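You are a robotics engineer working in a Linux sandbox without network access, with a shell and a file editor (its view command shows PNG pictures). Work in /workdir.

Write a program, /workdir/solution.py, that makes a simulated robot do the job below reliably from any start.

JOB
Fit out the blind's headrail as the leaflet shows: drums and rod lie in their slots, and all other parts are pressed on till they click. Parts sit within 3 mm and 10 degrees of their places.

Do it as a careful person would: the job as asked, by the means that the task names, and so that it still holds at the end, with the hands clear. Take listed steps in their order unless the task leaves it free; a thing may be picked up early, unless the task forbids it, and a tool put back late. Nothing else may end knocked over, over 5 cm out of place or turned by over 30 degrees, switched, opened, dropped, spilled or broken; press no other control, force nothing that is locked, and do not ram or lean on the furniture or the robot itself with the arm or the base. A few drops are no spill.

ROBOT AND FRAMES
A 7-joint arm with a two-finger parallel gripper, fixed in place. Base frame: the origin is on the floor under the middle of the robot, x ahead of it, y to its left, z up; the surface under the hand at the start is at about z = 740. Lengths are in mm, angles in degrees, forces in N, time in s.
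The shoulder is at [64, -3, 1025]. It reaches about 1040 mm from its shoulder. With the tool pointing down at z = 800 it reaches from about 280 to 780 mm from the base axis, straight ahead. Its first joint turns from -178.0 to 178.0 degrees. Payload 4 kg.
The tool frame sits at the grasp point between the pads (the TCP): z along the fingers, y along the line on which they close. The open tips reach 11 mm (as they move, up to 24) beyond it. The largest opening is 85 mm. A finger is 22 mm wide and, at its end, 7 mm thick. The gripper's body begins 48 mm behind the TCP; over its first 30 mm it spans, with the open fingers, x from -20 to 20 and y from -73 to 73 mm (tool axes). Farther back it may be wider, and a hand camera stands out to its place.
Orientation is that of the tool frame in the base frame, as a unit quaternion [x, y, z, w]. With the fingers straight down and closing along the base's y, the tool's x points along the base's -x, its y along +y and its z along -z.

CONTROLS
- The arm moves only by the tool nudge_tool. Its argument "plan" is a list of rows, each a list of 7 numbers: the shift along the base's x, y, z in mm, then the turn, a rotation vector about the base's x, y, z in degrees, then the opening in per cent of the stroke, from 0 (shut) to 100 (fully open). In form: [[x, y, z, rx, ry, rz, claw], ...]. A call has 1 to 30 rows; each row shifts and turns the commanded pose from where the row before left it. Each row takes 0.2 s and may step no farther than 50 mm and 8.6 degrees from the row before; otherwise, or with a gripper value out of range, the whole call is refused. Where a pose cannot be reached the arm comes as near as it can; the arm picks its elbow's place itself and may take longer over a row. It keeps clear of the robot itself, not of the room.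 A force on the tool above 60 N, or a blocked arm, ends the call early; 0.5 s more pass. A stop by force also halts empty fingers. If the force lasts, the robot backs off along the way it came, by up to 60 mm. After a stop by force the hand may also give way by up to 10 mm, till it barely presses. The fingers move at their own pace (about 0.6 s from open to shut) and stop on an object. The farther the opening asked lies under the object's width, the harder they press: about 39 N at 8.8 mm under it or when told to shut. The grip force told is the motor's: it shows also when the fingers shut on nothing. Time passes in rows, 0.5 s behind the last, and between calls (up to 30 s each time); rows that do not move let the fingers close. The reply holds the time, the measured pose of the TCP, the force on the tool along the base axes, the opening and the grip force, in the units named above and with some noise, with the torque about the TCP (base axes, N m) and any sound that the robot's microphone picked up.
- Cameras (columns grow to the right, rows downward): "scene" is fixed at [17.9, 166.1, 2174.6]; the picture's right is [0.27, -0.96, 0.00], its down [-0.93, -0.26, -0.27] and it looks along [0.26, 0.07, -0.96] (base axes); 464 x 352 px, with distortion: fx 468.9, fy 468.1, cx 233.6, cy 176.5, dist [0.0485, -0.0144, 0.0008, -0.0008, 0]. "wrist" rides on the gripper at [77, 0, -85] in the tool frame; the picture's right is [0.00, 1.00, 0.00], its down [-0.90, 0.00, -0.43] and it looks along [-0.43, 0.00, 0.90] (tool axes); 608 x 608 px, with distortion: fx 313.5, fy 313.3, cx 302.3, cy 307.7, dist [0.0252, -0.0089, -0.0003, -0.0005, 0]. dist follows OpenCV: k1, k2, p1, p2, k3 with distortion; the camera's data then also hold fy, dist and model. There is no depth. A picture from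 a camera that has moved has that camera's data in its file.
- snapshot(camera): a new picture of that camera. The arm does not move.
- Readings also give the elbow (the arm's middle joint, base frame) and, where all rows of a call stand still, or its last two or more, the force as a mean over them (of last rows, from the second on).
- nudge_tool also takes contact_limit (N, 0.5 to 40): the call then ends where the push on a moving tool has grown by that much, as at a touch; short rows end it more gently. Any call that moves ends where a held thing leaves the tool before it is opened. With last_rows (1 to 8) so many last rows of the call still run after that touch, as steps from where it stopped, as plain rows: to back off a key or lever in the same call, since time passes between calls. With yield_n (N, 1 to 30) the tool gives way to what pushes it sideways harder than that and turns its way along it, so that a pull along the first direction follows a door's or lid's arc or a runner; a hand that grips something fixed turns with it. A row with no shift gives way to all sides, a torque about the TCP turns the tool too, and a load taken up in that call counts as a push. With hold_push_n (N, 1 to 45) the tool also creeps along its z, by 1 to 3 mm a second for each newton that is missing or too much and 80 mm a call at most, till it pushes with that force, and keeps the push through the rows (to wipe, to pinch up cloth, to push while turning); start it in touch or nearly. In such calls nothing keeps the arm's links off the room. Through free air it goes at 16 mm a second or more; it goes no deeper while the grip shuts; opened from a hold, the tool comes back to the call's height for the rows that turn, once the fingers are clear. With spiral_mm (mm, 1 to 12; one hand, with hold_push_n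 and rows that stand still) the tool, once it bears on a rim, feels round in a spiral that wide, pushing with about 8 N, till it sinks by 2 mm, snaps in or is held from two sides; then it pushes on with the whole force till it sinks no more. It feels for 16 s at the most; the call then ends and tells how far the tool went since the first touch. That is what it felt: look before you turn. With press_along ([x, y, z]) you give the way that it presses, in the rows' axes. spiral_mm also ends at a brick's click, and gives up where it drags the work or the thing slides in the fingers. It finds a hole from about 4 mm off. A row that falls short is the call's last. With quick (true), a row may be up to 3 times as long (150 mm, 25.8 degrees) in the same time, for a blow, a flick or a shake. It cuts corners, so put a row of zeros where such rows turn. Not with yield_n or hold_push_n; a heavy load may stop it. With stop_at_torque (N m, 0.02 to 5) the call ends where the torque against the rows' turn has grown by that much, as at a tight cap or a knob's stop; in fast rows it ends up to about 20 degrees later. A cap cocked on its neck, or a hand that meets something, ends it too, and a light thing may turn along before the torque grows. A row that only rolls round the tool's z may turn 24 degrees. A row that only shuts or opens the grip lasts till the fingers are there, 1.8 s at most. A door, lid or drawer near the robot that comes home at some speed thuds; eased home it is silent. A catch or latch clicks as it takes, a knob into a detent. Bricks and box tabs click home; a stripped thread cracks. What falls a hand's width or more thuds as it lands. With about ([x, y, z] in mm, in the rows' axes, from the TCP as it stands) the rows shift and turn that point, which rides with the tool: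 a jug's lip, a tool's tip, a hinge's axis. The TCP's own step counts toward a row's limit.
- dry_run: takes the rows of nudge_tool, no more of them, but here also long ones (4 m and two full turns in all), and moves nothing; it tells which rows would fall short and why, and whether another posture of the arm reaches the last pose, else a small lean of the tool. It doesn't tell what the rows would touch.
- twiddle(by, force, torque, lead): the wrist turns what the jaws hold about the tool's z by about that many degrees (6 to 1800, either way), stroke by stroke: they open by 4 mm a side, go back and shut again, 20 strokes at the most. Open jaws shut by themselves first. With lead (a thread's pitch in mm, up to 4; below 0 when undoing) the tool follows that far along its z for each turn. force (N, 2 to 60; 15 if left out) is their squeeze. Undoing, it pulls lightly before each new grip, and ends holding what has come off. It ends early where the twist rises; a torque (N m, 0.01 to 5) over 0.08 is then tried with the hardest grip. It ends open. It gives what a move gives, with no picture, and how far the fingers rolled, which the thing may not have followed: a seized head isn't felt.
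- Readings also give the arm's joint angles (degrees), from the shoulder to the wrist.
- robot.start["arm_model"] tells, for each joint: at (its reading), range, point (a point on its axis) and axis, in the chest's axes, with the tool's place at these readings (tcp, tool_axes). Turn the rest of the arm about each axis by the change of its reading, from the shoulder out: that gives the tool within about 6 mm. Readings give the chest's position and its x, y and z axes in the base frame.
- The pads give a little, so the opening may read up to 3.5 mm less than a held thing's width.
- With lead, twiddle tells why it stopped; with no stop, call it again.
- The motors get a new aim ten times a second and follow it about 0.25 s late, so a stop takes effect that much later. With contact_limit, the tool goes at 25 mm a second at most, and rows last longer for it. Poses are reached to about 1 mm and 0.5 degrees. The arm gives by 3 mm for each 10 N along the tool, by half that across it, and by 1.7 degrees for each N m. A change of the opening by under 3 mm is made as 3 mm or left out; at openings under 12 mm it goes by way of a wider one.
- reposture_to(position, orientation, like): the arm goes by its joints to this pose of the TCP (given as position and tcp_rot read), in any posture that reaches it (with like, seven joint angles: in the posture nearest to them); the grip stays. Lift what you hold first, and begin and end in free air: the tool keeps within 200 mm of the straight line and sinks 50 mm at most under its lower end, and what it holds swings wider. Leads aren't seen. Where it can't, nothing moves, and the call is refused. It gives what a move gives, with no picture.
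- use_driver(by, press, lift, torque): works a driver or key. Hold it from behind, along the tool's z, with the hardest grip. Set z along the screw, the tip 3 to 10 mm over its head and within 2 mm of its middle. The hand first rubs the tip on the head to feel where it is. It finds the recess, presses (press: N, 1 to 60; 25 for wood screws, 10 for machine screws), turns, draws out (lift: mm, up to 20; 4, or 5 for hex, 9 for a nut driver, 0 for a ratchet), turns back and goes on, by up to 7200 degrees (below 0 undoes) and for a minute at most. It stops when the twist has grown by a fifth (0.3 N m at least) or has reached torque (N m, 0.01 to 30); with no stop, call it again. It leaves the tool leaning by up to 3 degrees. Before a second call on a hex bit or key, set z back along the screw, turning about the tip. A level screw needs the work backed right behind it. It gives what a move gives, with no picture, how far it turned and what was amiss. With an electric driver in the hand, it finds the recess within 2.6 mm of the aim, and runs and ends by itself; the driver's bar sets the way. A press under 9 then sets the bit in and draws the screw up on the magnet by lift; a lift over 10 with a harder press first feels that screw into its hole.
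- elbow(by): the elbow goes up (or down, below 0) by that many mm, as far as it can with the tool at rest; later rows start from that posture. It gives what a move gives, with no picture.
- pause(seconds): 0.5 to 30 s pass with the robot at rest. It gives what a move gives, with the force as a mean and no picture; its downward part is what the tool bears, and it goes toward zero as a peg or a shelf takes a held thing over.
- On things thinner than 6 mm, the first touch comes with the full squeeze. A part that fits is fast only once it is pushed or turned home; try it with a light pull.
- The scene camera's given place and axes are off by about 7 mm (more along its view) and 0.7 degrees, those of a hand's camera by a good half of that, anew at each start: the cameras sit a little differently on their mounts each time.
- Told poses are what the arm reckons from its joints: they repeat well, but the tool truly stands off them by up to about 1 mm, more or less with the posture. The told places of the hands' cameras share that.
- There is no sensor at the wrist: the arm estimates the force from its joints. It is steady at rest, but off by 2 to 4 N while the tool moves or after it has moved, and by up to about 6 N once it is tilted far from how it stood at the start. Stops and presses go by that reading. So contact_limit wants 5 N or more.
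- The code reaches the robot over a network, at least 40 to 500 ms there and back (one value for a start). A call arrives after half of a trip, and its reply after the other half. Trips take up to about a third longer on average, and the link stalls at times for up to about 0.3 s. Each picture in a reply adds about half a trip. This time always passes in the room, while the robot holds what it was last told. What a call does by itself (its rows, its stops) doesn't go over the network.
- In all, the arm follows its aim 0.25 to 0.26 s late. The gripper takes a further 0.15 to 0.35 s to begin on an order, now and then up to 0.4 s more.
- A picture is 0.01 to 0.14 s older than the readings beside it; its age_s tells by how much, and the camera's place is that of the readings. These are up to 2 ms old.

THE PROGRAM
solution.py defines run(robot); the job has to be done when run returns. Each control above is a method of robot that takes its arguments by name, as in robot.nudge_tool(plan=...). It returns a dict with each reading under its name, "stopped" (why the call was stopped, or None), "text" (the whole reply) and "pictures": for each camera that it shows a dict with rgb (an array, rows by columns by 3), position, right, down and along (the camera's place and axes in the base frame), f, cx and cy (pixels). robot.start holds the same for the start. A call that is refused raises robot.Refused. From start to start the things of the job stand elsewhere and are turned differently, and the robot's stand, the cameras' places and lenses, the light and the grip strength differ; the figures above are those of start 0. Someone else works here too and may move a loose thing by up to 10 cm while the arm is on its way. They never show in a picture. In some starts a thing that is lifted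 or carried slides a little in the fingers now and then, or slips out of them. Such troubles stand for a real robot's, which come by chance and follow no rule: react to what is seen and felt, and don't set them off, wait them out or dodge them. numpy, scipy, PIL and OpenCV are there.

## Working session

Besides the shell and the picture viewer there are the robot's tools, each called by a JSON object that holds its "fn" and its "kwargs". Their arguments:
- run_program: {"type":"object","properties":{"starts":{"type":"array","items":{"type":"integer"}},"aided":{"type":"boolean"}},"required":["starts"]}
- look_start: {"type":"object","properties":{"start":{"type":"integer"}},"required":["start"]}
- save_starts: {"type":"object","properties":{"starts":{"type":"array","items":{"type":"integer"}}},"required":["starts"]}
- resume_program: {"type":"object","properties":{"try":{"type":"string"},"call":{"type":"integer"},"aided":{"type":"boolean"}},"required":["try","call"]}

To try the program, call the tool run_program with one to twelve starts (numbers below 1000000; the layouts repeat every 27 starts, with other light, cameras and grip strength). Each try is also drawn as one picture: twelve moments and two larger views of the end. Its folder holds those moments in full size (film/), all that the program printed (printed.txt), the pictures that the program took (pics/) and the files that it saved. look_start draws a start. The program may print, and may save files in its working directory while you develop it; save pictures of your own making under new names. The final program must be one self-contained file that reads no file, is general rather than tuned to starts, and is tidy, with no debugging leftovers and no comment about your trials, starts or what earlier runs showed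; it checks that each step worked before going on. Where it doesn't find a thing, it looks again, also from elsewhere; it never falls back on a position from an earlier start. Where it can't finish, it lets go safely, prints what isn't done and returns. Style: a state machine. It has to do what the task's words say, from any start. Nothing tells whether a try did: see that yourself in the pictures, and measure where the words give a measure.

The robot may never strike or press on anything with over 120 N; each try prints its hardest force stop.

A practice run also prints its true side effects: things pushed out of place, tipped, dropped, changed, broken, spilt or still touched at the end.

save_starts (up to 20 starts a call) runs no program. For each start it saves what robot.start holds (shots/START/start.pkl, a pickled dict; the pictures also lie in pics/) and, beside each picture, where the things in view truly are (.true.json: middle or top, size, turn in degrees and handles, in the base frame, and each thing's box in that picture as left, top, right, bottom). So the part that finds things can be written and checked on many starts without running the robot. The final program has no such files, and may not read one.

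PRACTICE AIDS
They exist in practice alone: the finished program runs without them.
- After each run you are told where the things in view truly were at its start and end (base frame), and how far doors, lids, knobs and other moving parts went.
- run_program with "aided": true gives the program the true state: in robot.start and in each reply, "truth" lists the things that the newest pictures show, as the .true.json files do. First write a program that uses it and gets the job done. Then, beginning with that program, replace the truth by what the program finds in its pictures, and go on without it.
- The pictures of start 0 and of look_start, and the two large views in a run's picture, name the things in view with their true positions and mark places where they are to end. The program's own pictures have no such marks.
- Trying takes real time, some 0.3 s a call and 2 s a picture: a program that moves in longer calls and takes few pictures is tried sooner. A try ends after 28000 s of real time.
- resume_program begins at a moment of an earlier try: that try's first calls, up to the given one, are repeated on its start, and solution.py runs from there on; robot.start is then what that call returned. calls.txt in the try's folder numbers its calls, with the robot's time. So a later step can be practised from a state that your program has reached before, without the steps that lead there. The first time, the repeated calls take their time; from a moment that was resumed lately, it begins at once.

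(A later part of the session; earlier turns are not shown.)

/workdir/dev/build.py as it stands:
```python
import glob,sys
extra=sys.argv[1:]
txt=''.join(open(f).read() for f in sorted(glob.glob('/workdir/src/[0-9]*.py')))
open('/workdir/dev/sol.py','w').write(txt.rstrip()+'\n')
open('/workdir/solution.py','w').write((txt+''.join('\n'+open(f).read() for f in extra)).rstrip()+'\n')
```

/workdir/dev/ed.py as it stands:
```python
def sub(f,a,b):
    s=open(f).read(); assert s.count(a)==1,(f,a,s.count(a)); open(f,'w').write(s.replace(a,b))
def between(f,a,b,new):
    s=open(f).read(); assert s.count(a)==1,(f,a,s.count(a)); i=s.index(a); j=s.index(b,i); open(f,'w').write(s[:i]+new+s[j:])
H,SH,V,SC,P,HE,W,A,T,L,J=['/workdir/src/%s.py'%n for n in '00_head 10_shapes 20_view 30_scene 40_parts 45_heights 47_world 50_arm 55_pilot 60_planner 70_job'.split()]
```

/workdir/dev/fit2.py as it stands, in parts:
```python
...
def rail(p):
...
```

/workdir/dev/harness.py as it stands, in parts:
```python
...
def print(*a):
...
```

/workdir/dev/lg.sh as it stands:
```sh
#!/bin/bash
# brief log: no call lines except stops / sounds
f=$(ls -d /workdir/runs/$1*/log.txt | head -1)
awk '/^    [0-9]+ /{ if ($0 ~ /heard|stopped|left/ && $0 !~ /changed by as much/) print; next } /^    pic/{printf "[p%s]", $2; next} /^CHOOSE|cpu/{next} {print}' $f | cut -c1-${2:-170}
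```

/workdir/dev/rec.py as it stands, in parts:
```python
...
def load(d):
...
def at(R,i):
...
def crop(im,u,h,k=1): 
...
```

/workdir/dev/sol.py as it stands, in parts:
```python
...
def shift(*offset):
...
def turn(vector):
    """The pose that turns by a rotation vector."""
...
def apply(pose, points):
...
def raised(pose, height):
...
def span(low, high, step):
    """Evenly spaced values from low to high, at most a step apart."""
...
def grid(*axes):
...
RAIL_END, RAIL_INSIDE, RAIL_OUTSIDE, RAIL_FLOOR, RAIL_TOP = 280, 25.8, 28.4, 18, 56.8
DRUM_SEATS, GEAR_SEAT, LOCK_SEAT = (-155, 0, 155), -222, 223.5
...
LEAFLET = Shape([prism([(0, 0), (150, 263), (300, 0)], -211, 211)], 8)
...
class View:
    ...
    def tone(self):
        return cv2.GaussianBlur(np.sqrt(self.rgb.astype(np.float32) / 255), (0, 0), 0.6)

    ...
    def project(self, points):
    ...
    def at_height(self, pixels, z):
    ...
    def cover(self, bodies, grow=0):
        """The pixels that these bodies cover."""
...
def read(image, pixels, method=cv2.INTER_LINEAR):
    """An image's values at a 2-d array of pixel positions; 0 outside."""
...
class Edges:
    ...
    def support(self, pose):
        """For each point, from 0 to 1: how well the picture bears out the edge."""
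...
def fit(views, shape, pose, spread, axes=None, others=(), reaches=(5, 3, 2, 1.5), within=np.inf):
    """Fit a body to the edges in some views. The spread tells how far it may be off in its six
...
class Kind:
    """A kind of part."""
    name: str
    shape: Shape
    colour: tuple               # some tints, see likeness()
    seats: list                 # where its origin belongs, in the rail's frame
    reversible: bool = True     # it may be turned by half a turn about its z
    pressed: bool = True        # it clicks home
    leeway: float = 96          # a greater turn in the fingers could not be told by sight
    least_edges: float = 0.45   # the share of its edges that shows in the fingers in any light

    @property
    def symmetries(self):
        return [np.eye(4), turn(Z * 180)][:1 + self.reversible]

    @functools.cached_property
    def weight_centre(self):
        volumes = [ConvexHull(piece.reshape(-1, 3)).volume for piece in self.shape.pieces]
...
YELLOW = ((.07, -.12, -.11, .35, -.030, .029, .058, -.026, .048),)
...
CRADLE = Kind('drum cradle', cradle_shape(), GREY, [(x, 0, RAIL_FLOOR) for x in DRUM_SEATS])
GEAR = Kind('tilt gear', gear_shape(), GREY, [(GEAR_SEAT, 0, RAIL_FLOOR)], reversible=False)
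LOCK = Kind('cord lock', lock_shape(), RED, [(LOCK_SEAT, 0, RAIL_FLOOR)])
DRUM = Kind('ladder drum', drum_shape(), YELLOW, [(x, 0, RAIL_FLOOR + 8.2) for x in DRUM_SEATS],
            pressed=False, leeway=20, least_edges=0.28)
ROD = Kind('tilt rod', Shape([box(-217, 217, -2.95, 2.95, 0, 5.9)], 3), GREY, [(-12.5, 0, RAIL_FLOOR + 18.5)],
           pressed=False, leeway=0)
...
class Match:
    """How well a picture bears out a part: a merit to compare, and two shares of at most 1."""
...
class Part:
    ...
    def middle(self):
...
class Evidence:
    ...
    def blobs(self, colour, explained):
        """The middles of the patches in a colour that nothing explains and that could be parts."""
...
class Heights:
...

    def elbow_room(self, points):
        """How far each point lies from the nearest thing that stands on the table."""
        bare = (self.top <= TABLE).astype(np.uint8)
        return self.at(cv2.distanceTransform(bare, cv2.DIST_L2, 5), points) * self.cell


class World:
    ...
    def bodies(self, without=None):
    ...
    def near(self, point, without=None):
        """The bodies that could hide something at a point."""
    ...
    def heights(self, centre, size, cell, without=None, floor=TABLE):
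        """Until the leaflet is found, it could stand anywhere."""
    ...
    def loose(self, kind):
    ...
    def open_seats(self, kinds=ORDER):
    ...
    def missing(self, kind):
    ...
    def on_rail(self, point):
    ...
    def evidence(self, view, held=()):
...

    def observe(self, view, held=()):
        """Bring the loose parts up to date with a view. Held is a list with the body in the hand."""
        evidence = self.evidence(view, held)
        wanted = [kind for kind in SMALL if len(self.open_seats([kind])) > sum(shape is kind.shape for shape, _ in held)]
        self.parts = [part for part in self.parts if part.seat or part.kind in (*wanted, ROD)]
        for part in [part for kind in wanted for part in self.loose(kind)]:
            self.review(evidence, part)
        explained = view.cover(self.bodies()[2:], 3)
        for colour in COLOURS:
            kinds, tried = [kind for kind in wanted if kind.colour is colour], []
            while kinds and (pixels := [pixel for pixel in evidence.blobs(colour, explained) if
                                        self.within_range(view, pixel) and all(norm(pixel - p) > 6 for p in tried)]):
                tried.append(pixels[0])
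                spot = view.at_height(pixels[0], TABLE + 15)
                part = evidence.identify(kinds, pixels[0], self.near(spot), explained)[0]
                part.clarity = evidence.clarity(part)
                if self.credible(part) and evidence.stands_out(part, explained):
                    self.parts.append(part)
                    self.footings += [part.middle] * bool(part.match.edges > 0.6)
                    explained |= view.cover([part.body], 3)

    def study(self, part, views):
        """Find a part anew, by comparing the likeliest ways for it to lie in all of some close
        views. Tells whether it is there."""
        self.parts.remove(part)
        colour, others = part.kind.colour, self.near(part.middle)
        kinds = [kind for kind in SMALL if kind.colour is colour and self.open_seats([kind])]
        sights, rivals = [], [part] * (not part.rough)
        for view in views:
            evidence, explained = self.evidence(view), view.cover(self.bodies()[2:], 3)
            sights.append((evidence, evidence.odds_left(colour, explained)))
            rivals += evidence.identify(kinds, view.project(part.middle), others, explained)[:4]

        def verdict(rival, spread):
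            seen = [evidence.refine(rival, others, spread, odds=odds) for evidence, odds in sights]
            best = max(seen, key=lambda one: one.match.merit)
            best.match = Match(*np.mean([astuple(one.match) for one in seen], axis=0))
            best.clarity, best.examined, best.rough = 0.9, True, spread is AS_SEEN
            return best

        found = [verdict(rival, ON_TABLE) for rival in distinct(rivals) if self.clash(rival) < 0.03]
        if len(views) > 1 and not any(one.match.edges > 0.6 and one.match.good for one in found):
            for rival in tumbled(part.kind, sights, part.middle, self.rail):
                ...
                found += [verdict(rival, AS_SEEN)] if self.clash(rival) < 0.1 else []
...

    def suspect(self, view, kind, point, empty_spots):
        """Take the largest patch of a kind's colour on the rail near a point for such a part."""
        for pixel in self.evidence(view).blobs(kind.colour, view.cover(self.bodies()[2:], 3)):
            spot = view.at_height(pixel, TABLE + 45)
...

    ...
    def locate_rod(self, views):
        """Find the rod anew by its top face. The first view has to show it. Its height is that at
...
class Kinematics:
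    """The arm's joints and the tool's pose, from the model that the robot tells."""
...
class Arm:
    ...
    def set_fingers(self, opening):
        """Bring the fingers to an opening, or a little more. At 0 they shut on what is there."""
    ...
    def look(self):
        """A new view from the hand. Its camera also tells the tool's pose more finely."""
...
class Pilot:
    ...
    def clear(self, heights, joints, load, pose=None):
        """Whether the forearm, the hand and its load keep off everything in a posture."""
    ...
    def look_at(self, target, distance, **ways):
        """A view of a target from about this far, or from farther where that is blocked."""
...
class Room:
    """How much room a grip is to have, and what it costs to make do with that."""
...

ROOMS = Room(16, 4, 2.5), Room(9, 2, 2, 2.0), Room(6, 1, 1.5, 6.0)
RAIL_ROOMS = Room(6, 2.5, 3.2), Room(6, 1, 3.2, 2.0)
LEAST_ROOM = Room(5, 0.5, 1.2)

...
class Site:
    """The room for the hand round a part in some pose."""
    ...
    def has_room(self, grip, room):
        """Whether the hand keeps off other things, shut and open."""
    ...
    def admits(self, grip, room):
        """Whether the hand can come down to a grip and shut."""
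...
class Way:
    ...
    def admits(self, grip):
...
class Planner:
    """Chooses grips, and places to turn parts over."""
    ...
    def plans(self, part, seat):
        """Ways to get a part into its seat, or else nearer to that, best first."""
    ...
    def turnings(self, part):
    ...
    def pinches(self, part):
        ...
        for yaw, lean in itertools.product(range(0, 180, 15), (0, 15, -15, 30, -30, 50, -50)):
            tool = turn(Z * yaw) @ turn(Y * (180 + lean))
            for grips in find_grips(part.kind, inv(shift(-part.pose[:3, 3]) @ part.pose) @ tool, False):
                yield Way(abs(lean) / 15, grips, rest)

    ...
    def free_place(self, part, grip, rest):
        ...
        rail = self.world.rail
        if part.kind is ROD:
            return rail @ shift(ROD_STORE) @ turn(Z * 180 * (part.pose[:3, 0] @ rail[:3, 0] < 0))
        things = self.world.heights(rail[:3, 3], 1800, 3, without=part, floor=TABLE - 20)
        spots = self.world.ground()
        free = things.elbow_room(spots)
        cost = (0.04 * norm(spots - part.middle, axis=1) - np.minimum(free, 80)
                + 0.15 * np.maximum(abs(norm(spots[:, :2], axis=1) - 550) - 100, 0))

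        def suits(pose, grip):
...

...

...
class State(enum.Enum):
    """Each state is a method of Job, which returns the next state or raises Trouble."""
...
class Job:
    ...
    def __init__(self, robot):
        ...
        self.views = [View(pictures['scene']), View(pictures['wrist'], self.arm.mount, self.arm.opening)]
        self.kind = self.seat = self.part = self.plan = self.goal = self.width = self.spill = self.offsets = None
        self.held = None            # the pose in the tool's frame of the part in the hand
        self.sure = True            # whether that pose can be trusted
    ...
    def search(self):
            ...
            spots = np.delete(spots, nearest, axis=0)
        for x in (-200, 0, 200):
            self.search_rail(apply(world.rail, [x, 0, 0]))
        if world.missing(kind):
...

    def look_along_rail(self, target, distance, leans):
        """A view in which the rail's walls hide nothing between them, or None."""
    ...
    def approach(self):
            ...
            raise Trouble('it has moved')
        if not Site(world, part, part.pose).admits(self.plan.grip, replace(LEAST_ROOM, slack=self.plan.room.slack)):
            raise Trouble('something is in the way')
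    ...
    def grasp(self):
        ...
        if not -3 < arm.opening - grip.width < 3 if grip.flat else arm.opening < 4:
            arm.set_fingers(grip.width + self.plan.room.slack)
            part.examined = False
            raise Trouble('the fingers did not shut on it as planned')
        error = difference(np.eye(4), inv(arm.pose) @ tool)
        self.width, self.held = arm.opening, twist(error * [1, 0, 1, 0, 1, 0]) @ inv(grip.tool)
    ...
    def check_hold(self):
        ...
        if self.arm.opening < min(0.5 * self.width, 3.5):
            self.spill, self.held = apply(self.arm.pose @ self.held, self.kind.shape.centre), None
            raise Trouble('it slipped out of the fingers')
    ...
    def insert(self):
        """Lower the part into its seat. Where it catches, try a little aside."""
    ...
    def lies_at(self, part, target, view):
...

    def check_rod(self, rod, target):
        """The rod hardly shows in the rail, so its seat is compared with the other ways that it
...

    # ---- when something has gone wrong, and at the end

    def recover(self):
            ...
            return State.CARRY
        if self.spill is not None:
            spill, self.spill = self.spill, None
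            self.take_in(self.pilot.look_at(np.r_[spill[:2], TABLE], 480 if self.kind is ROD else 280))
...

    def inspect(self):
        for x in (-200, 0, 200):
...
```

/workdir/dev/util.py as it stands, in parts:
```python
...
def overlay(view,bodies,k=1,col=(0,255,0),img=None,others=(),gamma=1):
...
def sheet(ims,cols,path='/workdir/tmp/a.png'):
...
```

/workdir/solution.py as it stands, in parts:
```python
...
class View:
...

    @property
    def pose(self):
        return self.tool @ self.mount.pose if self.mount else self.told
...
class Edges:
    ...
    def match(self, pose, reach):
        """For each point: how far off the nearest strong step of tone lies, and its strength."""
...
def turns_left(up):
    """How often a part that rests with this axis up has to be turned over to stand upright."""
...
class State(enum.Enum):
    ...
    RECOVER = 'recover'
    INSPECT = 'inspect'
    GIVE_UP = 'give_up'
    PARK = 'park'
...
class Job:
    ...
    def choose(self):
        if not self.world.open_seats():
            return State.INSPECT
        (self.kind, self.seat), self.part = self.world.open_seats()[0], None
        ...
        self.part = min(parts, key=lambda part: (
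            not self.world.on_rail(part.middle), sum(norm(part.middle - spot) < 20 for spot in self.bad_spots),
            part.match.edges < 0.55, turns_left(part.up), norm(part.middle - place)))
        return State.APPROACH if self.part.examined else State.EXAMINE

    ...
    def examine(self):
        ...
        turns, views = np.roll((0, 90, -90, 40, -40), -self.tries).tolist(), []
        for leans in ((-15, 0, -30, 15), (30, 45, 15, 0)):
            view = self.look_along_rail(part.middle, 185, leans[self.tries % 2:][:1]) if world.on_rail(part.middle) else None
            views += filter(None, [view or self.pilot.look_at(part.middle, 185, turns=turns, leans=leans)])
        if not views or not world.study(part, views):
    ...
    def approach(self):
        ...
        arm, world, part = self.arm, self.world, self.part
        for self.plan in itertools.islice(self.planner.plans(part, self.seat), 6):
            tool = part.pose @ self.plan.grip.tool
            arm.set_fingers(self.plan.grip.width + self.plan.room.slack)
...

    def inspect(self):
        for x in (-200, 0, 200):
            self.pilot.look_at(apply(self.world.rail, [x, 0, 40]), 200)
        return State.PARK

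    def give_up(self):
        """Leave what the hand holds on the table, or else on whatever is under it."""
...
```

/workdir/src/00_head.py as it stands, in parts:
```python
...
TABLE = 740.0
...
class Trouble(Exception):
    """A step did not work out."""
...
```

View /workdir/tmp/a.png

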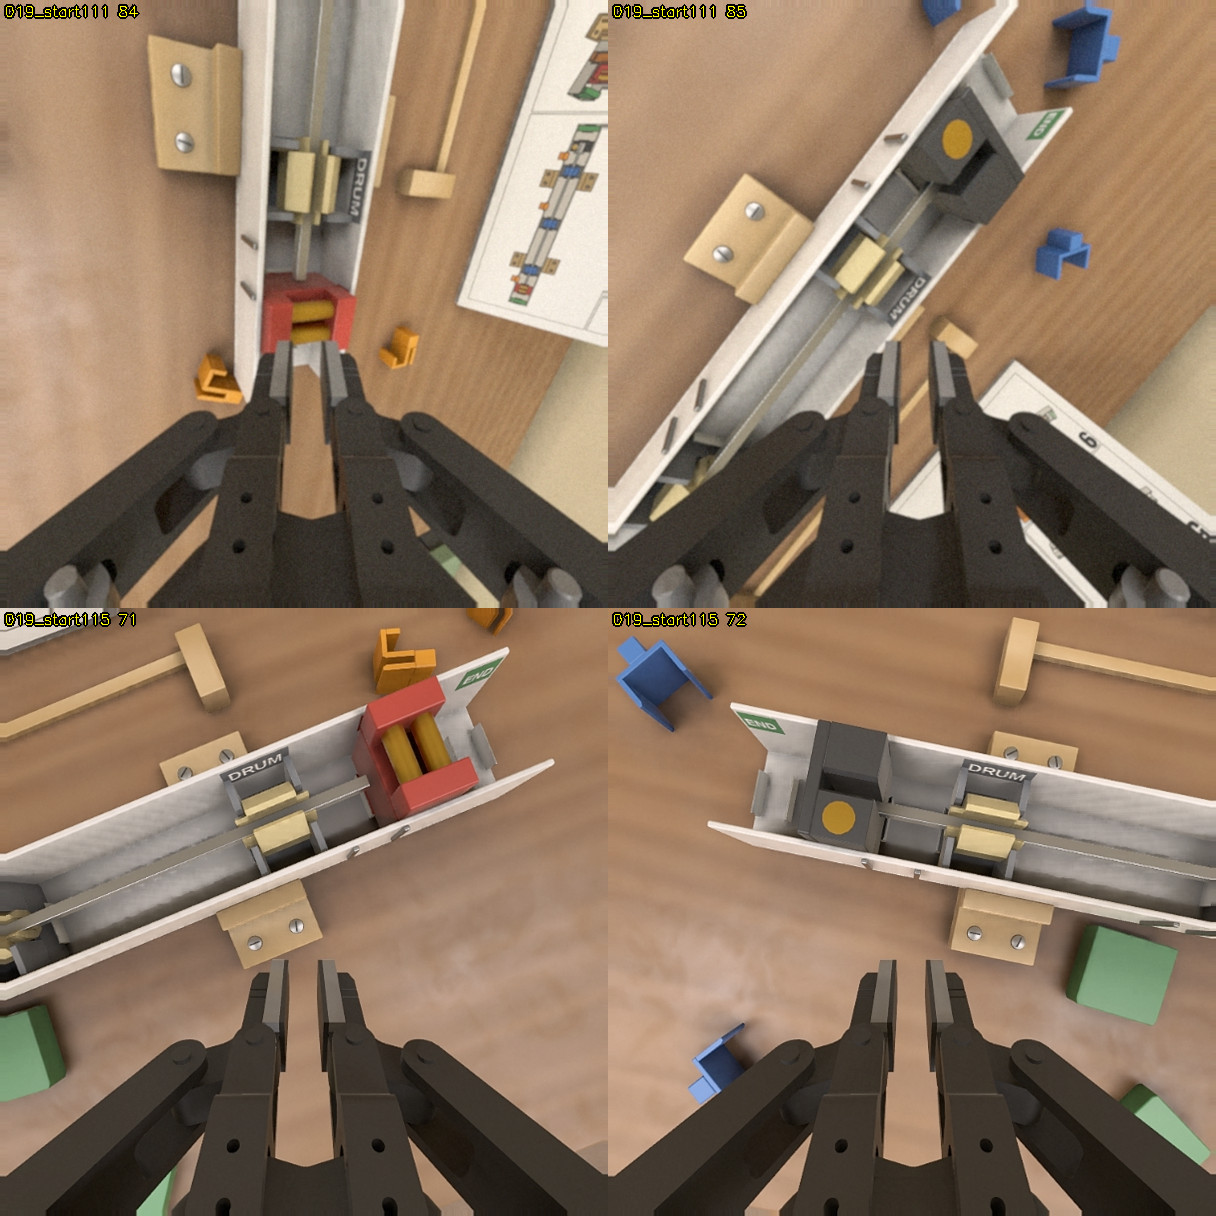

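```bash
cd /workdir/dev; cat > /tmp/e.py <<'E'
import sys; sys.path.insert(0,'/workdir/dev')
from ed import *
s=open(W).read().rstrip('\n')+'''

    def locate_rod_in_rail(self, views, aside=()):
        """The rod hardly shows in the rail, so the ways in which it could rest there are compared:
        in its seat, shifted onto the tilt gear or the cord lock, and with its ends so far aside."""
        self.parts = [part for part in self.parts if part.kind is not ROD]
        seat, things = self.rail @ shift(ROD.seats[0]), self.heights(self.rail[:3, 3], 640, 0.5)
        poses = [seat] + [things.settle(seat @ shift(x, 0, 0), 217, 2) for x in (5, 10, -8)]
        poses += [things.settle(seat @ shift(0, (a + b) / 2, 0) @ turn(Z * np.degrees((b - a) / 434)), 217, 2)
                  for a, b in itertools.product(aside, aside)]
        fits = [fit(views, ROD.shape, pose, (2, 0.5 + (k > 3), 1.5, 0.01, 0.2, 0.1), seat, self.bodies(), (3, 2, 2, 1.5))
                for k, pose in enumerate(poses)]
        best = np.argmax([support.mean() + 0.05 * (k == 0) for k, (_, support) in enumerate(fits)])
        rod = Part(ROD, fits[best][0], Match(0, fits[best][1].mean(), 0), examined=True, rough=True)
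        if best == 0:
            rod.pose, rod.seat = seat, ROD.seats[0]
        return rod
'''
open(W,'w').write(s)
sub(HE,'''    def elbow_room(''','''    def settle(self, pose, reach, width):
        """The pose in which a bar comes to rest that reaches so far to either side of its middle."""
        along = span(1, reach, 2)
        left, right = (np.max([self.at(self.top, apply(pose, grid(side * along, [y], [0])))
                               for y in (-width, 0, width)], axis=0) for side in (-1, 1))
        slopes = (right - left[:, None]) / (along + along[:, None])
        middles = right - slopes * along
        return (raised(pose, middles.max() - pose[2, 3])
                @ turn(Y * -np.degrees(np.arctan(slopes.flat[middles.argmax()]))))

    def elbow_room(''')
E
python3 /tmp/e.py; cd ..; python3 dev/build.py; cd dev; cat > t42.py <<'E'
from rec import *
import sol
_fit=sol.fit; log=[]
def f(*a,**k):
    r=_fit(*a,**k); log.append((r[1].mean(),a[2])); return r
sol.fit=f
for run in sys.argv[1:]:
    R=load(run)
    ii=[i for i,r in enumerate(R['rec']) if r['state']=='verify' and r['kind']=='tilt rod'][:2]
    jj=[i for i,r in enumerate(R['rec']) if r['state']=='verify' and r['kind']=='ladder drum'][-3:]
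    if len(ii)<2: continue
    for name,kk in (('present',ii),('absent',jj)):
        w=at(R,ii[0])[2]; views=[at(R,i)[1] for i in kk]; log.clear(); t=time.time()
        rod=w.locate_rod_in_rail(views,span(-20,20,4))
        s=np.array([l[0] for l in log]); o=np.argsort(-s[4:])[:3]+4
        print(run,name,s[:4],'aside',[(round(s[k],2),apply(inv(w.rail)@log[k][1],[-217*X,217*X])[:,1:].round().ravel().tolist()) for k in o],rod.seat,'%.0fs'%(time.time()-t))
    print([apply(inv(w.rail)@log[k][1],[-217*X,217*X])[:,2].round(1) for k in range(4)]) if run==sys.argv[1] else 0
E
export OMP_NUM_THREADS=1; python3 t42.py 019_start109 019_start111 019_start112 > /tmp/o1 & python3 t42.py 019_start113 019_start115 019_start116 019_start117 > /tmp/o2; wait; cat /tmp/o1 /tmp/o2 | sed 's/np.float64//g;s/np.float32//g'
```

```text
019_start109 present [0.76 0.56 0.35 0.35] aside [((0.75), [0.0, 37.0, 0.0, 37.0]), ((0.6), [-8.0, 65.0, -4.0, 52.0]), ((0.5), [-8.0, 65.0, 0.0, 52.0])] (-12.5, 0, 36.5) 4s
019_start109 absent [0.19 0.34 0.28 0.3 ] aside [((0.38), [4.0, 65.0, -4.0, 52.0]), ((0.37), [-4.0, 65.0, -12.0, 48.0]), ((0.36), [4.0, 65.0, -8.0, 52.0])] None 6s
[array([36.5, 36.5]), array([36.7, 48. ]), array([36.7, 60.2]), array([63. , 35.1])]
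019_start111 present [0.63 0.42 0.35 0.31] aside [((0.63), [0.0, 37.0, 0.0, 37.0]), ((0.4), [-12.0, 65.0, -8.0, 51.0]), ((0.38), [-8.0, 65.0, 0.0, 44.0])] (-12.5, 0, 36.5) 4s
019_start111 absent [0.22 0.29 0.3  0.28] aside [((0.38), [-4.0, 65.0, 4.0, 52.0]), ((0.36), [12.0, 65.0, -20.0, 47.0]), ((0.36), [16.0, 65.0, -8.0, 52.0])] None 6s
019_start112 present [0.55 0.44 0.37 0.27] aside [((0.54), [0.0, 37.0, 0.0, 37.0]), ((0.38), [-8.0, 65.0, 0.0, 44.0]), ((0.36), [-4.0, 65.0, 0.0, 44.0])] (-12.5, 0, 36.5) 4s
019_start112 absent [0.24 0.32 0.31 0.29] aside [((0.33), [0.0, 53.0, 16.0, 52.0]), ((0.33), [12.0, 65.0, 4.0, 52.0]), ((0.32), [8.0, 65.0, 12.0, 48.0])] None 6s
019_start113 present [0.67 0.41 0.32 0.34] aside [((0.67), [0.0, 37.0, 0.0, 36.0]), ((0.39), [4.0, 65.0, 8.0, 52.0]), ((0.38), [4.0, 65.0, 12.0, 48.0])] (-12.5, 0, 36.5) 4s
019_start113 absent [0.17 0.26 0.29 0.28] aside [((0.39), [8.0, 65.0, 4.0, 52.0]), ((0.34), [4.0, 65.0, -4.0, 52.0]), ((0.34), [0.0, 53.0, -12.0, 53.0])] None 6s
[array([36.5, 36.5]), array([36.9, 47.8]), array([36.9, 60. ]), array([63.2, 34.9])]
019_start115 present [0.77 0.57 0.33 0.36] aside [((0.77), [0.0, 37.0, 0.0, 37.0]), ((0.59), [-8.0, 65.0, -4.0, 52.0]), ((0.57), [-8.0, 65.0, 0.0, 44.0])] (-12.5, 0, 36.5) 4s
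019_start115 absent [0.29 0.32 0.39 0.37] aside [((0.43), [4.0, 65.0, -8.0, 52.0]), ((0.39), [8.0, 65.0, -8.0, 52.0]), ((0.39), [12.0, 65.0, 4.0, 52.0])] None 6s
019_start116 present [0.68 0.55 0.32 0.33] aside [((0.68), [0.0, 37.0, 0.0, 37.0]), ((0.45), [-4.0, 65.0, 0.0, 44.0]), ((0.44), [-4.0, 64.0, -4.0, 52.0])] (-12.5, 0, 36.5) 4s
019_start116 absent [0.21 0.25 0.26 0.28] aside [((0.35), [12.0, 64.0, 0.0, 52.0]), ((0.33), [8.0, 64.0, 4.0, 52.0]), ((0.33), [4.0, 64.0, -8.0, 52.0])] None 6s
019_start117 present [0.73 0.42 0.36 0.3 ] aside [((0.72), [0.0, 37.0, 0.0, 37.0]), ((0.4), [-12.0, 65.0, -4.0, 52.0]), ((0.35), [0.0, 37.0, -4.0, 69.0])] (-12.5, 0, 36.5) 5s
019_start117 absent [0.12 0.34 0.36 0.33] aside [((0.4), [12.0, 65.0, 4.0, 52.0]), ((0.39), [0.0, 53.0, 8.0, 53.0]), ((0.39), [12.0, 65.0, 0.0, 52.0])] None 6s
```

```bash
cd /workdir/dev; cat > /tmp/e.py <<'E'
import sys; sys.path.insert(0,'/workdir/dev')
from ed import *
sub(P,'''    pressed: bool = True        # it clicks home
''','''    pressed: bool = True        # it clicks home
    plain: bool = True          # it has one colour all over
''')
sub(P,"[(GEAR_SEAT, 0, RAIL_FLOOR)], reversible=False)","[(GEAR_SEAT, 0, RAIL_FLOOR)], reversible=False, plain=False)")
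sub(P,"[(LOCK_SEAT, 0, RAIL_FLOOR)])","[(LOCK_SEAT, 0, RAIL_FLOOR)], plain=False)")
sub(W,'''    def observe(self, view''','''    def explained(self, view, colour):
        """The pixels in which known things account for a colour. A part may have fallen on fitted ones."""
        return view.cover([(LEAFLET, self.leaflet)] + [
            part.body for part in self.parts if not (part.seat and part.kind.plain) or part.kind.colour is colour], 3)

    def observe(self, view''')
sub(W,"evidence, explained = self.evidence(view), view.cover(self.bodies()[2:], 3)","evidence, explained = self.evidence(view), self.explained(view, colour)")
sub(W,"blobs(kind.colour, view.cover(self.bodies()[2:], 3))","blobs(kind.colour, self.explained(view, kind.colour))")
sub(W,"    def locate_rod_in_rail(self, views, aside=()):","    def locate_rod_in_rail(self, views, aside=(), least_edges=0):")
between(W,"        rod = Part(ROD, fits[best][0]","        return rod\n",'''        pose, support = fits[best]
        if support.mean() >= least_edges:
            self.parts.append(Part(ROD, pose, Match(0, support.mean(), 0), examined=True, rough=True) if best
                              else Part(ROD, seat, seat=ROD.seats[0]))
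''')
sub(W,"        return rod\n","")
between(J,"        for x in (-200, 0, 200):\n            self.search_rail","    def look_along_rail",'''        for x in (0,) if kind is ROD else (-200, 0, 200):
            if world.missing(kind):
                self.search_rail(apply(world.rail, [x, 0, 0]))
        if world.missing(kind):
            raise Trouble('one is not to be seen')
        return State.CHOOSE

    def take_in(self, view):
        if view and self.kind is ROD:
            self.world.locate_rod([view])
        elif view:
            self.world.observe(view)

    def search_rail(self, spot):
        if self.kind is ROD:
            self.world.locate_rod_in_rail(self.look_at_slots(), span(-20, 20, 4), 0.5 - 0.01 * self.tries)
        elif view := self.look_along_rail(np.r_[spot[:2], TABLE + RAIL_FLOOR], 240, (0, 15, -15)):
            self.world.suspect(view, self.kind, spot, self.empty_spots)

    def look_at_slots(self):
        """Close views of the places of the rod's ends."""
        ends = apply(self.world.rail @ shift(ROD.seats[0]), [-180 * X, 180 * X])
        views = [self.pilot.look_at(end, 170, leans=(25, 35, 15)) for end in ends]
        if None in views:
            raise Trouble('there is no view of its slots')
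        return views

''')
sub(J,'''        if part.kind is ROD:
            self.check_rod(part, target)
        elif not self.lies_at(part, target, self.arm.look()) and self.arm.clicks == self.clicks:
            raise Trouble('it does not lie in its seat')
        part.pose, part.seat, self.empty_spots = target, self.seat, []
        return State.CHOOSE
''','''        if part.kind is ROD:
            self.world.locate_rod_in_rail(self.look_at_slots())
        elif self.lies_at(part, target, self.arm.look()) or self.arm.clicks > self.clicks:
            part.pose, part.seat, self.empty_spots = target, self.seat, []
        if (self.kind, self.seat) in self.world.open_seats():
            raise Trouble('it does not lie in its seat')
        return State.CHOOSE
''')
between(J,"    def check_rod(self","    # ---- when something","")
between(J,"        if self.spill is not None:\n","    def inspect",'''        if self.lost_at is not None:
            spot, self.lost_at, known = self.lost_at, None, self.world.loose(self.kind)
            self.take_in(self.pilot.look_at(np.r_[spot[:2], TABLE], 480 if self.kind is ROD else 280))
            if self.world.on_rail(spot) and set(self.world.loose(self.kind)) <= set(known):
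                self.search_rail(spot)
        return State.CHOOSE

''')
sub(J,"self.spill, self.held = apply(","self.lost_at, self.held = apply(")
sub(J,"self.goal = self.width = self.spill = self.offsets = None\n","self.goal = self.width = self.offsets = None\n        self.lost_at = None         # where a part slipped out, or was not found by the fingers\n")
sub(J,'''            arm.set_fingers(grip.width + self.plan.room.slack)
            part.examined = False
''','''            arm.set_fingers(grip.width + self.plan.room.slack)
            self.world.parts.remove(part)
            self.lost_at = part.middle
''')
sub(L,"            tool = turn(Z * yaw) @ turn(Y * (180 + lean))\n","            tool = shift(-self.world.rail[:3, 3]) @ self.world.rail @ turn(Z * yaw) @ turn(Y * (180 + lean))\n")
E
python3 /tmp/e.py; cd ..; python3 dev/build.py; cd dev; ./lg.sh 021_start120 130 | grep -A22 "DROP ('ladder" | tail -n +1 | cut -c1-170 | head -60
```

```text
DROP ('ladder drum', (-155, 0, 26.2)) [0.0 0.0 0.0]
ladder drum: it slipped out of the fingers
RECOVER t=1035 ladder drum (-155, 0, 26.2)
[p88][p89]EXAMINE t=1043 ladder drum (-155, 0, 26.2)
[p90][p91]  study False
ladder drum: it does not lie where it was seen
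RECOVER t=1052 ladder drum (-155, 0, 26.2)
EXAMINE t=1074 ladder drum (-155, 0, 26.2)
[p92][p93]  study False
ladder drum: it does not lie where it was seen
RECOVER t=1086 ladder drum (-155, 0, 26.2)
SEARCH t=1109 ladder drum (-155, 0, 26.2)
[p94][p95][p96][p97][p98][p99][p100][p101][p102][p103][p104][p105][p106][p107][p108][p109][p110][p111][p112][p113][p114][p115][p11
[p119][p120]  study False
ladder drum: it does not lie where it was seen
RECOVER t=1199 ladder drum (-155, 0, 26.2)
SEARCH t=1221 ladder drum (-155, 0, 26.2)
[p121][p122][p123][p124][p125][p126][p127][p128][p129][p130][p131][p132][p133][p134][p135][p136][p137][p138][p139][p140][p141][p14
[p147][p148]  study False
ladder drum: it does not lie where it was seen
RECOVER t=1316 ladder drum (-155, 0, 26.2)
SEARCH t=1338 ladder drum (-155, 0, 26.2)
[p149][p150][p151][p152][p153][p154][p155][p156][p157][p158][p159][p160][p161][p162][p163][p164][p165][p166][p167][p168][p169][p17
```

```bash
cd /workdir/dev; cat > t43.py <<'E'
from rec import *
R=load('021_start120')
r,v,w=at(R,89); n=len(w.parts)
spill=apply(w.rail,[-155,0,60])
ev=w.evidence(v); print([apply(inv(w.rail),v.at_height(p,TABLE+45)).round() for p in ev.blobs(YELLOW,w.explained(v,YELLOW))])
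w.suspect(v,DRUM,spill,[]); p=w.parts[-1]; print(len(w.parts)-n,apply(inv(w.rail),p.middle))
ims=[]
for pair in ((90,91),(92,93),(89,91)):
    r,v,w=at(R,89); w.suspect(v,DRUM,spill,[]); p=w.parts[-1]
    views=[at(R,i)[1] for i in pair]; t=time.time()
    ok=w.study(p,views); q=w.parts[-1]
    print(pair,ok,q.rough,apply(inv(w.rail),q.middle),q.up,(inv(w.rail)@q.pose)[:3,0],q.match,'%.0fs'%(time.time()-t))
    for v in views:
        u=v.project(p.middle)
        ims.append(crop(overlay(v,[q.body],k=2,others=w.near(q.middle,q),gamma=.8),u*2,150))
    if ok:
        s=R['start']; k=Kinematics(s); pl=Planner(w,k); t=time.time()
        for plan in itertools.islice(pl.plans(q,DRUM.seats[0]),2): print('  plan',plan.seat,plan.grip.flat,plan.grip.width,plan.grip.tool[:3,1],plan.room,plan.cost,'%.0fs'%(time.time()-t))
sheet(ims,3)
E
python3 t43.py
```

```text
[array([-155.,   -0.,   45.]), array([-129.,   33.,   45.])]
1 [-155.37   -0.5    45.06]
(90, 91) True True [-155.99    0.2    40.42] [-0.01 -1.   -0.01] [ 1.   -0.   -0.01] Match(merit=np.float64(580.9140540983097), edges=np.float64(0.7989317575694691), colour=np.float64(0.913346901437885), shading=np.float64(1.5540701842033344)) 26s
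(92, 93) True True [-155.63    0.74   40.67] [ 0.   -1.   -0.01] [ 1. -0.  0.] Match(merit=np.float64(537.4354205367426), edges=np.float64(0.8402738960897285), colour=np.float64(0.8025708695081065), shading=np.float64(1.5907649467970648)) 26s
(89, 91) True True [-155.5     0.18   40.94] [-0.01 -1.   -0.01] [ 1.   -0.   -0.01] Match(merit=np.float64(585.3327218381921), edges=np.float64(0.8111864443832514), colour=np.float64(0.9318919380106383), shading=np.float64(1.636710029966336)) 26s
```

View /workdir/tmp/a.png

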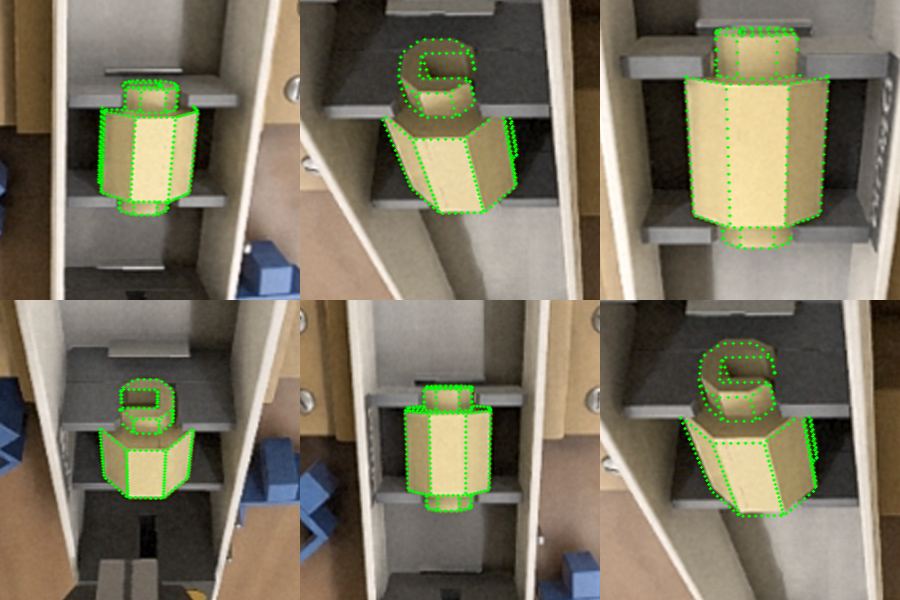

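```bash
cd /workdir/dev; cat > /tmp/e.py <<'E'
import sys; sys.path.insert(0,'/workdir/dev')
from ed import *
sub(L,"Room(6, 1, 1.5, 6.0)\n","Room(6, 1, 1.5, 6.0), Room(8, 0, 1.2, 30.0)\n")
sub(L,"LEAST_ROOM = Room(5, 0.5, 1.2)","LEAST_ROOM = Room(5, 0.5, 1.2)")
sub(J,"replace(LEAST_ROOM, slack=self.plan.room.slack)","replace(ROOMS[-1], slack=self.plan.room.slack)")
E
python3 /tmp/e.py; cd ..; python3 dev/build.py; cd dev; cat > t44.py <<'E'
from rec import *
R=load('021_start120')
r,v,w=at(R,89); k=Kinematics(R['start']); pl=Planner(w,k)
for dx,roll in ((-1,90),(0,45),(0.8,180),(0,20),(0,135),(0.5,0)):
    c=DRUM.shape.centre
    q=Part(DRUM,w.rail@shift(DRUM.seats[0])@shift(dx,0.3,0.6)@shift(c)@turn(X*roll)@shift(-c),rough=True); w.parts.append(q); t=time.time()
    for plan in itertools.islice(pl.plans(q,DRUM.seats[0]),1): print(dx,roll,'  plan',plan.seat,plan.grip.flat,plan.grip.width,plan.grip.tool[:3,1],plan.room,'%.0f'%plan.cost,plan.target[2,:3],'%.0fs'%(time.time()-t))
    w.parts.remove(q)
E
python3 t44.py
```

```text
(no output)
```

```bash
cd /workdir/dev; cat >> t44.py <<'E'
q=Part(DRUM,w.rail@shift(DRUM.seats[0])@shift(0,0.3,0.6)@shift(c)@turn(X*90)@shift(-c),rough=True); w.parts.append(q)
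site=Site(w,q,q.pose); print(q.up,DRUM.ups)
for way in pl.turnings(q):
    if way.grips:
        print(way.cost,len(way.grips),way.grips[0].tool[:3,1],way.pose[2,:3],sum(way.admits(g) for g in way.grips),[sum(site.has_room(g,r) for g in way.grips) for r in ROOMS],[sum(site.admits(g,r) for g in way.grips) for r in ROOMS])
E
python3 t44.py | head -50; grep -h "plan seat" ../runs/019_start11[12]/log.txt | grep w3[78]
```

```text
[-0.  1. -0.] [array([ 1.,  0., -0.]), array([ 0.  ,  0.71, -0.71]), array([ 0.,  0., -1.]), array([-0.,  1., -0.]), array([0.  , 0.71, 0.71]), array([-0.  , -0.71, -0.71]), array([ 0., -1.,  0.]), array([0., 0., 1.]), array([-0.  , -0.71,  0.71]), array([-1., -0.,  0.])]
20 209 [1. 0. 0.] [0. 1. 0.] 129 [np.int64(0), np.int64(0), np.int64(133), np.int64(148)] [np.int64(0), np.int64(0), np.int64(133), np.int64(148)]
20 209 [-1.  0.  0.] [0. 1. 0.] 129 [np.int64(0), np.int64(0), np.int64(133), np.int64(148)] [np.int64(0), np.int64(0), np.int64(133), np.int64(148)]
24 217 [1. 0. 0.] [0. 1. 0.] 0 [np.int64(0), np.int64(0), np.int64(0), np.int64(0)] [np.int64(0), np.int64(0), np.int64(0), np.int64(0)]
24 217 [-1.  0.  0.] [0. 1. 0.] 100 [np.int64(0), np.int64(0), np.int64(0), np.int64(0)] [np.int64(0), np.int64(0), np.int64(0), np.int64(0)]
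21 211 [1. 0. 0.] [0. 1. 0.] 118 [np.int64(1), np.int64(2), np.int64(105), np.int64(116)] [np.int64(1), np.int64(2), np.int64(105), np.int64(116)]
21 211 [-1. -0.  0.] [0. 1. 0.] 118 [np.int64(1), np.int64(2), np.int64(105), np.int64(116)] [np.int64(1), np.int64(2), np.int64(105), np.int64(116)]
23 194 [1. 0. 0.] [0. 1. 0.] 35 [np.int64(0), np.int64(0), np.int64(6), np.int64(7)] [np.int64(0), np.int64(0), np.int64(6), np.int64(7)]
23 194 [-1.  0.  0.] [0. 1. 0.] 92 [np.int64(0), np.int64(0), np.int64(6), np.int64(7)] [np.int64(0), np.int64(0), np.int64(6), np.int64(7)]
22 200 [1. 0. 0.] [0. 1. 0.] 98 [np.int64(0), np.int64(0), np.int64(43), np.int64(48)] [np.int64(0), np.int64(0), np.int64(43), np.int64(48)]
22 200 [-1. -0.  0.] [0. 1. 0.] 98 [np.int64(0), np.int64(0), np.int64(43), np.int64(48)] [np.int64(0), np.int64(0), np.int64(43), np.int64(48)]
22 213 [1. 0. 0.] [0. 1. 0.] 107 [np.int64(0), np.int64(0), np.int64(43), np.int64(53)] [np.int64(0), np.int64(0), np.int64(43), np.int64(53)]
22 213 [-1.  0.  0.] [0. 1. 0.] 107 [np.int64(0), np.int64(0), np.int64(43), np.int64(53)] [np.int64(0), np.int64(0), np.int64(43), np.int64(53)]
23 180 [1. 0. 0.] [0. 1. 0.] 95 [np.int64(0), np.int64(0), np.int64(1), np.int64(4)] [np.int64(0), np.int64(0), np.int64(1), np.int64(4)]
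23 180 [-1. -0.  0.] [0. 1. 0.] 38 [np.int64(0), np.int64(0), np.int64(1), np.int64(4)] [np.int64(0), np.int64(0), np.int64(1), np.int64(4)]
21 215 [1. 0. 0.] [0. 1. 0.] 108 [np.int64(2), np.int64(3), np.int64(106), np.int64(113)] [np.int64(2), np.int64(3), np.int64(106), np.int64(113)]
21 215 [-1.  0.  0.] [0. 1. 0.] 108 [np.int64(2), np.int64(3), np.int64(106), np.int64(113)] [np.int64(2), np.int64(3), np.int64(106), np.int64(113)]
24 197 [1. 0. 0.] [0. 1. 0.] 107 [np.int64(0), np.int64(0), np.int64(0), np.int64(0)] [np.int64(0), np.int64(0), np.int64(0), np.int64(0)]
24 197 [-1. -0.  0.] [0. 1. 0.] 0 [np.int64(0), np.int64(0), np.int64(0), np.int64(0)] [np.int64(0), np.int64(0), np.int64(0), np.int64(0)]
20 219 [0. 0. 1.] [0. 1. 0.] 134 [np.int64(0), np.int64(0), np.int64(0), np.int64(0)] [np.int64(0), np.int64(0), np.int64(0), np.int64(0)]
20 219 [-0.  0. -1.] [0. 1. 0.] 134 [np.int64(0), np.int64(0), np.int64(0), np.int64(0)] [np.int64(0), np.int64(0), np.int64(0), np.int64(0)]
24 188 [0. 0. 1.] [0. 1. 0.] 0 [0, 0, 0, 0] [0, 0, 0, 0]
24 188 [-0.  0. -1.] [0. 1. 0.] 96 [np.int64(0), np.int64(0), np.int64(0), np.int64(0)] [np.int64(0), np.int64(0), np.int64(0), np.int64(0)]
21 248 [0. 0. 1.] [0. 1. 0.] 127 [np.int64(0), np.int64(0), np.int64(0), np.int64(0)] [np.int64(0), np.int64(0), np.int64(0), np.int64(0)]
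21 248 [-0. -0. -1.] [0. 1. 0.] 127 [np.int64(0), np.int64(0), np.int64(0), np.int64(0)] [np.int64(0), np.int64(0), np.int64(0), np.int64(0)]
23 204 [0. 0. 1.] [0. 1. 0.] 41 [np.int64(0), np.int64(0), np.int64(0), np.int64(0)] [np.int64(0), np.int64(0), np.int64(0), np.int64(0)]
23 204 [-0.  0. -1.] [0. 1. 0.] 109 [np.int64(0), np.int64(0), np.int64(0), np.int64(0)] [np.int64(0), np.int64(0), np.int64(0), np.int64(0)]
22 221 [0. 0. 1.] [0. 1. 0.] 109 [np.int64(0), np.int64(0), np.int64(0), np.int64(0)] [np.int64(0), np.int64(0), np.int64(0), np.int64(0)]
22 221 [-0. -0. -1.] [0. 1. 0.] 109 [np.int64(0), np.int64(0), np.int64(0), np.int64(0)] [np.int64(0), np.int64(0), np.int64(0), np.int64(0)]
22 221 [0. 0. 1.] [0. 1. 0.] 109 [np.int64(0), np.int64(0), np.int64(0), np.int64(0)] [np.int64(0), np.int64(0), np.int64(0), np.int64(0)]
22 221 [-0.  0. -1.] [0. 1. 0.] 109 [np.int64(0), np.int64(0), np.int64(0), np.int64(0)] [np.int64(0), np.int64(0), np.int64(0), np.int64(0)]
23 204 [0. 0. 1.] [0. 1. 0.] 109 [np.int64(0), np.int64(0), np.int64(0), np.int64(0)] [np.int64(0), np.int64(0), np.int64(0), np.int64(0)]
23 204 [-0. -0. -1.] [0. 1. 0.] 41 [np.int64(0), np.int64(0), np.int64(0), np.int64(0)] [np.int64(0), np.int64(0), np.int64(0), np.int64(0)]
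21 248 [0. 0. 1.] [0. 1. 0.] 127 [np.int64(0), np.int64(0), np.int64(0), np.int64(0)] [np.int64(0), np.int64(0), np.int64(0), np.int64(0)]
21 248 [-0.  0. -1.] [0. 1. 0.] 127 [np.int64(0), np.int64(0), np.int64(0), np.int64(0)] [np.int64(0), np.int64(0), np.int64(0), np.int64(0)]
24 188 [0. 0. 1.] [0. 1. 0.] 96 [np.int64(0), np.int64(0), np.int64(0), np.int64(0)] [np.int64(0), np.int64(0), np.int64(0), np.int64(0)]
24 188 [-0. -0. -1.] [0. 1. 0.] 0 [0, 0, 0, 0] [0, 0, 0, 0]
20 209 [1. 0. 0.] [0.   0.71 0.71] 32 [np.int64(0), np.int64(0), np.int64(133), np.int64(148)] [np.int64(0), np.int64(0), np.int64(133), np.int64(148)]
20 209 [-1.  0.  0.] [0.   0.71 0.71] 100 [np.int64(0), np.int64(0), np.int64(133), np.int64(148)] [np.int64(0), np.int64(0), np.int64(133), np.int64(148)]
24 217 [1. 0. 0.] [0.   0.71 0.71] 0 [np.int64(0), np.int64(0), np.int64(0), np.int64(0)] [np.int64(0), np.int64(0), np.int64(0), np.int64(0)]
24 217 [-1.  0.  0.] [0.   0.71 0.71] 0 [np.int64(0), np.int64(0), np.int64(0), np.int64(0)] [np.int64(0), np.int64(0), np.int64(0), np.int64(0)]
21 211 [1. 0. 0.] [0.   0.71 0.71] 95 [np.int64(1), np.int64(2), np.int64(105), np.int64(116)] [np.int64(1), np.int64(2), np.int64(105), np.int64(116)]
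21 211 [-1. -0.  0.] [0.   0.71 0.71] 95 [np.int64(1), np.int64(2), np.int64(105), np.int64(116)] [np.int64(1), np.int64(2), np.int64(105), np.int64(116)]
23 194 [1. 0. 0.] [0.   0.71 0.71] 0 [np.int64(0), np.int64(0), np.int64(6), np.int64(7)] [np.int64(0), np.int64(0), np.int64(6), np.int64(7)]
23 194 [-1.  0.  0.] [0.   0.71 0.71] 0 [np.int64(0), np.int64(0), np.int64(6), np.int64(7)] [np.int64(0), np.int64(0), np.int64(6), np.int64(7)]
22 200 [1. 0. 0.] [0.   0.71 0.71] 99 [np.int64(0), np.int64(0), np.int64(43), np.int64(48)] [np.int64(0), np.int64(0), np.int64(43), np.int64(48)]
22 200 [-1. -0.  0.] [0.   0.71 0.71] 99 [np.int64(0), np.int64(0), np.int64(43), np.int64(48)] [np.int64(0), np.int64(0), np.int64(43), np.int64(48)]
22 213 [1. 0. 0.] [0.   0.71 0.71] 0 [np.int64(0), np.int64(0), np.int64(43), np.int64(53)] [np.int64(0), np.int64(0), np.int64(43), np.int64(53)]
22 213 [-1.  0.  0.] [0.   0.71 0.71] 63 [np.int64(0), np.int64(0), np.int64(43), np.int64(53)] [np.int64(0), np.int64(0), np.int64(43), np.int64(53)]
23 180 [1. 0. 0.] [0.   0.71 0.71] 105 [np.int64(0), np.int64(0), np.int64(1), np.int64(4)] [np.int64(0), np.int64(0), np.int64(1), np.int64(4)]
  plan seat axis [-1.0 -0.0 0.0] lean 0>0 tip [0.0 -0.0 4.6] w38.0 slack 16 flat edges 0.70 path 11
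  plan seat axis [1.0 0.0 0.0] lean 0>0 tip [0.0 -0.0 4.6] w38.0 slack 16 flat edges 0.66 path 10
  plan seat axis [-1.0 -0.0 0.0] lean 0>0 tip [0.0 -0.0 4.6] w38.0 slack 16 flat edges 0.72 path 7
  plan seat axis [1.0 0.0 0.0] lean 0>0 tip [0.0 4.0 4.6] w38.0 slack 9 flat edges 0.57 path 12
  plan seat axis [1.0 0.0 0.0] lean 20>20 tip [0.0 -1.8 7.4] w38.0 slack 16 flat edges 0.45 path 10
  plan seat axis [-1.0 -0.0 -0.0] lean 10>10 tip [0.0 1.5 4.0] w38.0 slack 16 flat edges 0.53 path 11Exception ignored on flushing sys.stdout:
BrokenPipeError: [Errno 32] Broken pipe
```

```bash
cd /workdir/dev; sed -i 's/for n,p,s in r\[.parts.\]\];return r,v,w/for n,p,s in r["parts"]];w.footings=[p[:3,3] for q in R["rec"][:i+1] for n,p,s in q["parts"] if not s];return r,v,w/' rec.py; head -7 t44.py > t44b.py; echo "    w.parts.remove(q)" >> t44b.py; mv t44b.py t44.py; python3 t44.py
```

```text
-1 90   plan None True 25.0 [-1. -0.  0.] Room(slack=6, margin=1, under=1.5, cost=6.0) 31 [0. 0. 1.] 3s
0 45   plan None True 38.0 [1. 0. 0.] Room(slack=6, margin=1, under=1.5, cost=6.0) 21 [0. 0. 1.] 1s
0.8 180   plan None True 25.0 [1. 0. 0.] Room(slack=6, margin=1, under=1.5, cost=6.0) 39 [ 0. -1.  0.] 8s
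0 20   plan None True 38.0 [1. 0. 0.] Room(slack=6, margin=1, under=1.5, cost=6.0) 19 [0. 0. 1.] 1s
0 135   plan None True 38.0 [1. 0. 0.] Room(slack=6, margin=1, under=1.5, cost=6.0) 31 [0. 1. 0.] 2s
0.5 0   plan None True 25.0 [1. 0. 0.] Room(slack=6, margin=1, under=1.5, cost=6.0) 24 [0. 0. 1.] 1s
```

```bash
cd /workdir/dev; cat > /tmp/e.py <<'E'
import sys; sys.path.insert(0,'/workdir/dev')
from ed import *
sub(L,", Room(8, 0, 1.2, 30.0)\n","\n")
sub(J,"replace(ROOMS[-1], slack=self.plan.room.slack)","replace(LEAST_ROOM, slack=self.plan.room.slack)")
sub(J,"    INSPECT = 'inspect'\n","")
sub(J,"return State.INSPECT","return State.PARK")
between(J,"    def inspect(self):","    def give_up","")
sub(J,'''            not self.world.on_rail(part.middle), sum(norm(part.middle - spot) < 20 for spot in self.bad_spots),
            part.match.edges < 0.55, turns_left(part.up), norm(part.middle - place)))
''','''            not self.world.on_rail(part.middle), self.troubles_with(part), part.match.edges < 0.55,
            turns_left(part.up), norm(part.middle - place)))
''')
sub(J,'''    @property
    def load(self):''','''    def troubles_with(self, part):
        return sum(norm(part.middle - spot) < 20 for spot in self.bad_spots)

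    @property
    def load(self):''')
sub(J,'''        for self.plan in itertools.islice(self.planner.plans(part, self.seat), 6):
''','''        failed = self.troubles_with(part) // 2
        for self.plan in itertools.islice(self.planner.plans(part, self.seat), failed, failed + 6):
''')
sub(J,"for leans in ((-15, 0, -30, 15), (30, 45, 15, 0)):\n            view = self.look_along_rail(part.middle, 185, leans[self.tries % 2:][:1]) if world.on_rail(part.middle) else None\n",
"for leans in ((-15, 0, -30, 15), (30, 45, 15, 0)):\n            view = world.on_rail(part.middle) and self.look_along_rail(part.middle, 185, (leans[0] + 5 * (self.tries % 2),))\n")
E
python3 /tmp/e.py; cd ..; cat >> dev/harness.py <<'E'
_park = Job.park
def _pk(self):
    for x in (-200, 0, 200): self.pilot.look_at(apply(self.world.rail, [x, 0, 40]), 200)
    return _park(self)
Job.park = _pk
E
python3 dev/build.py dev/harness.py; python3 -c "import ast;ast.parse(open('solution.py').read())"
```

```text
(no output)
```

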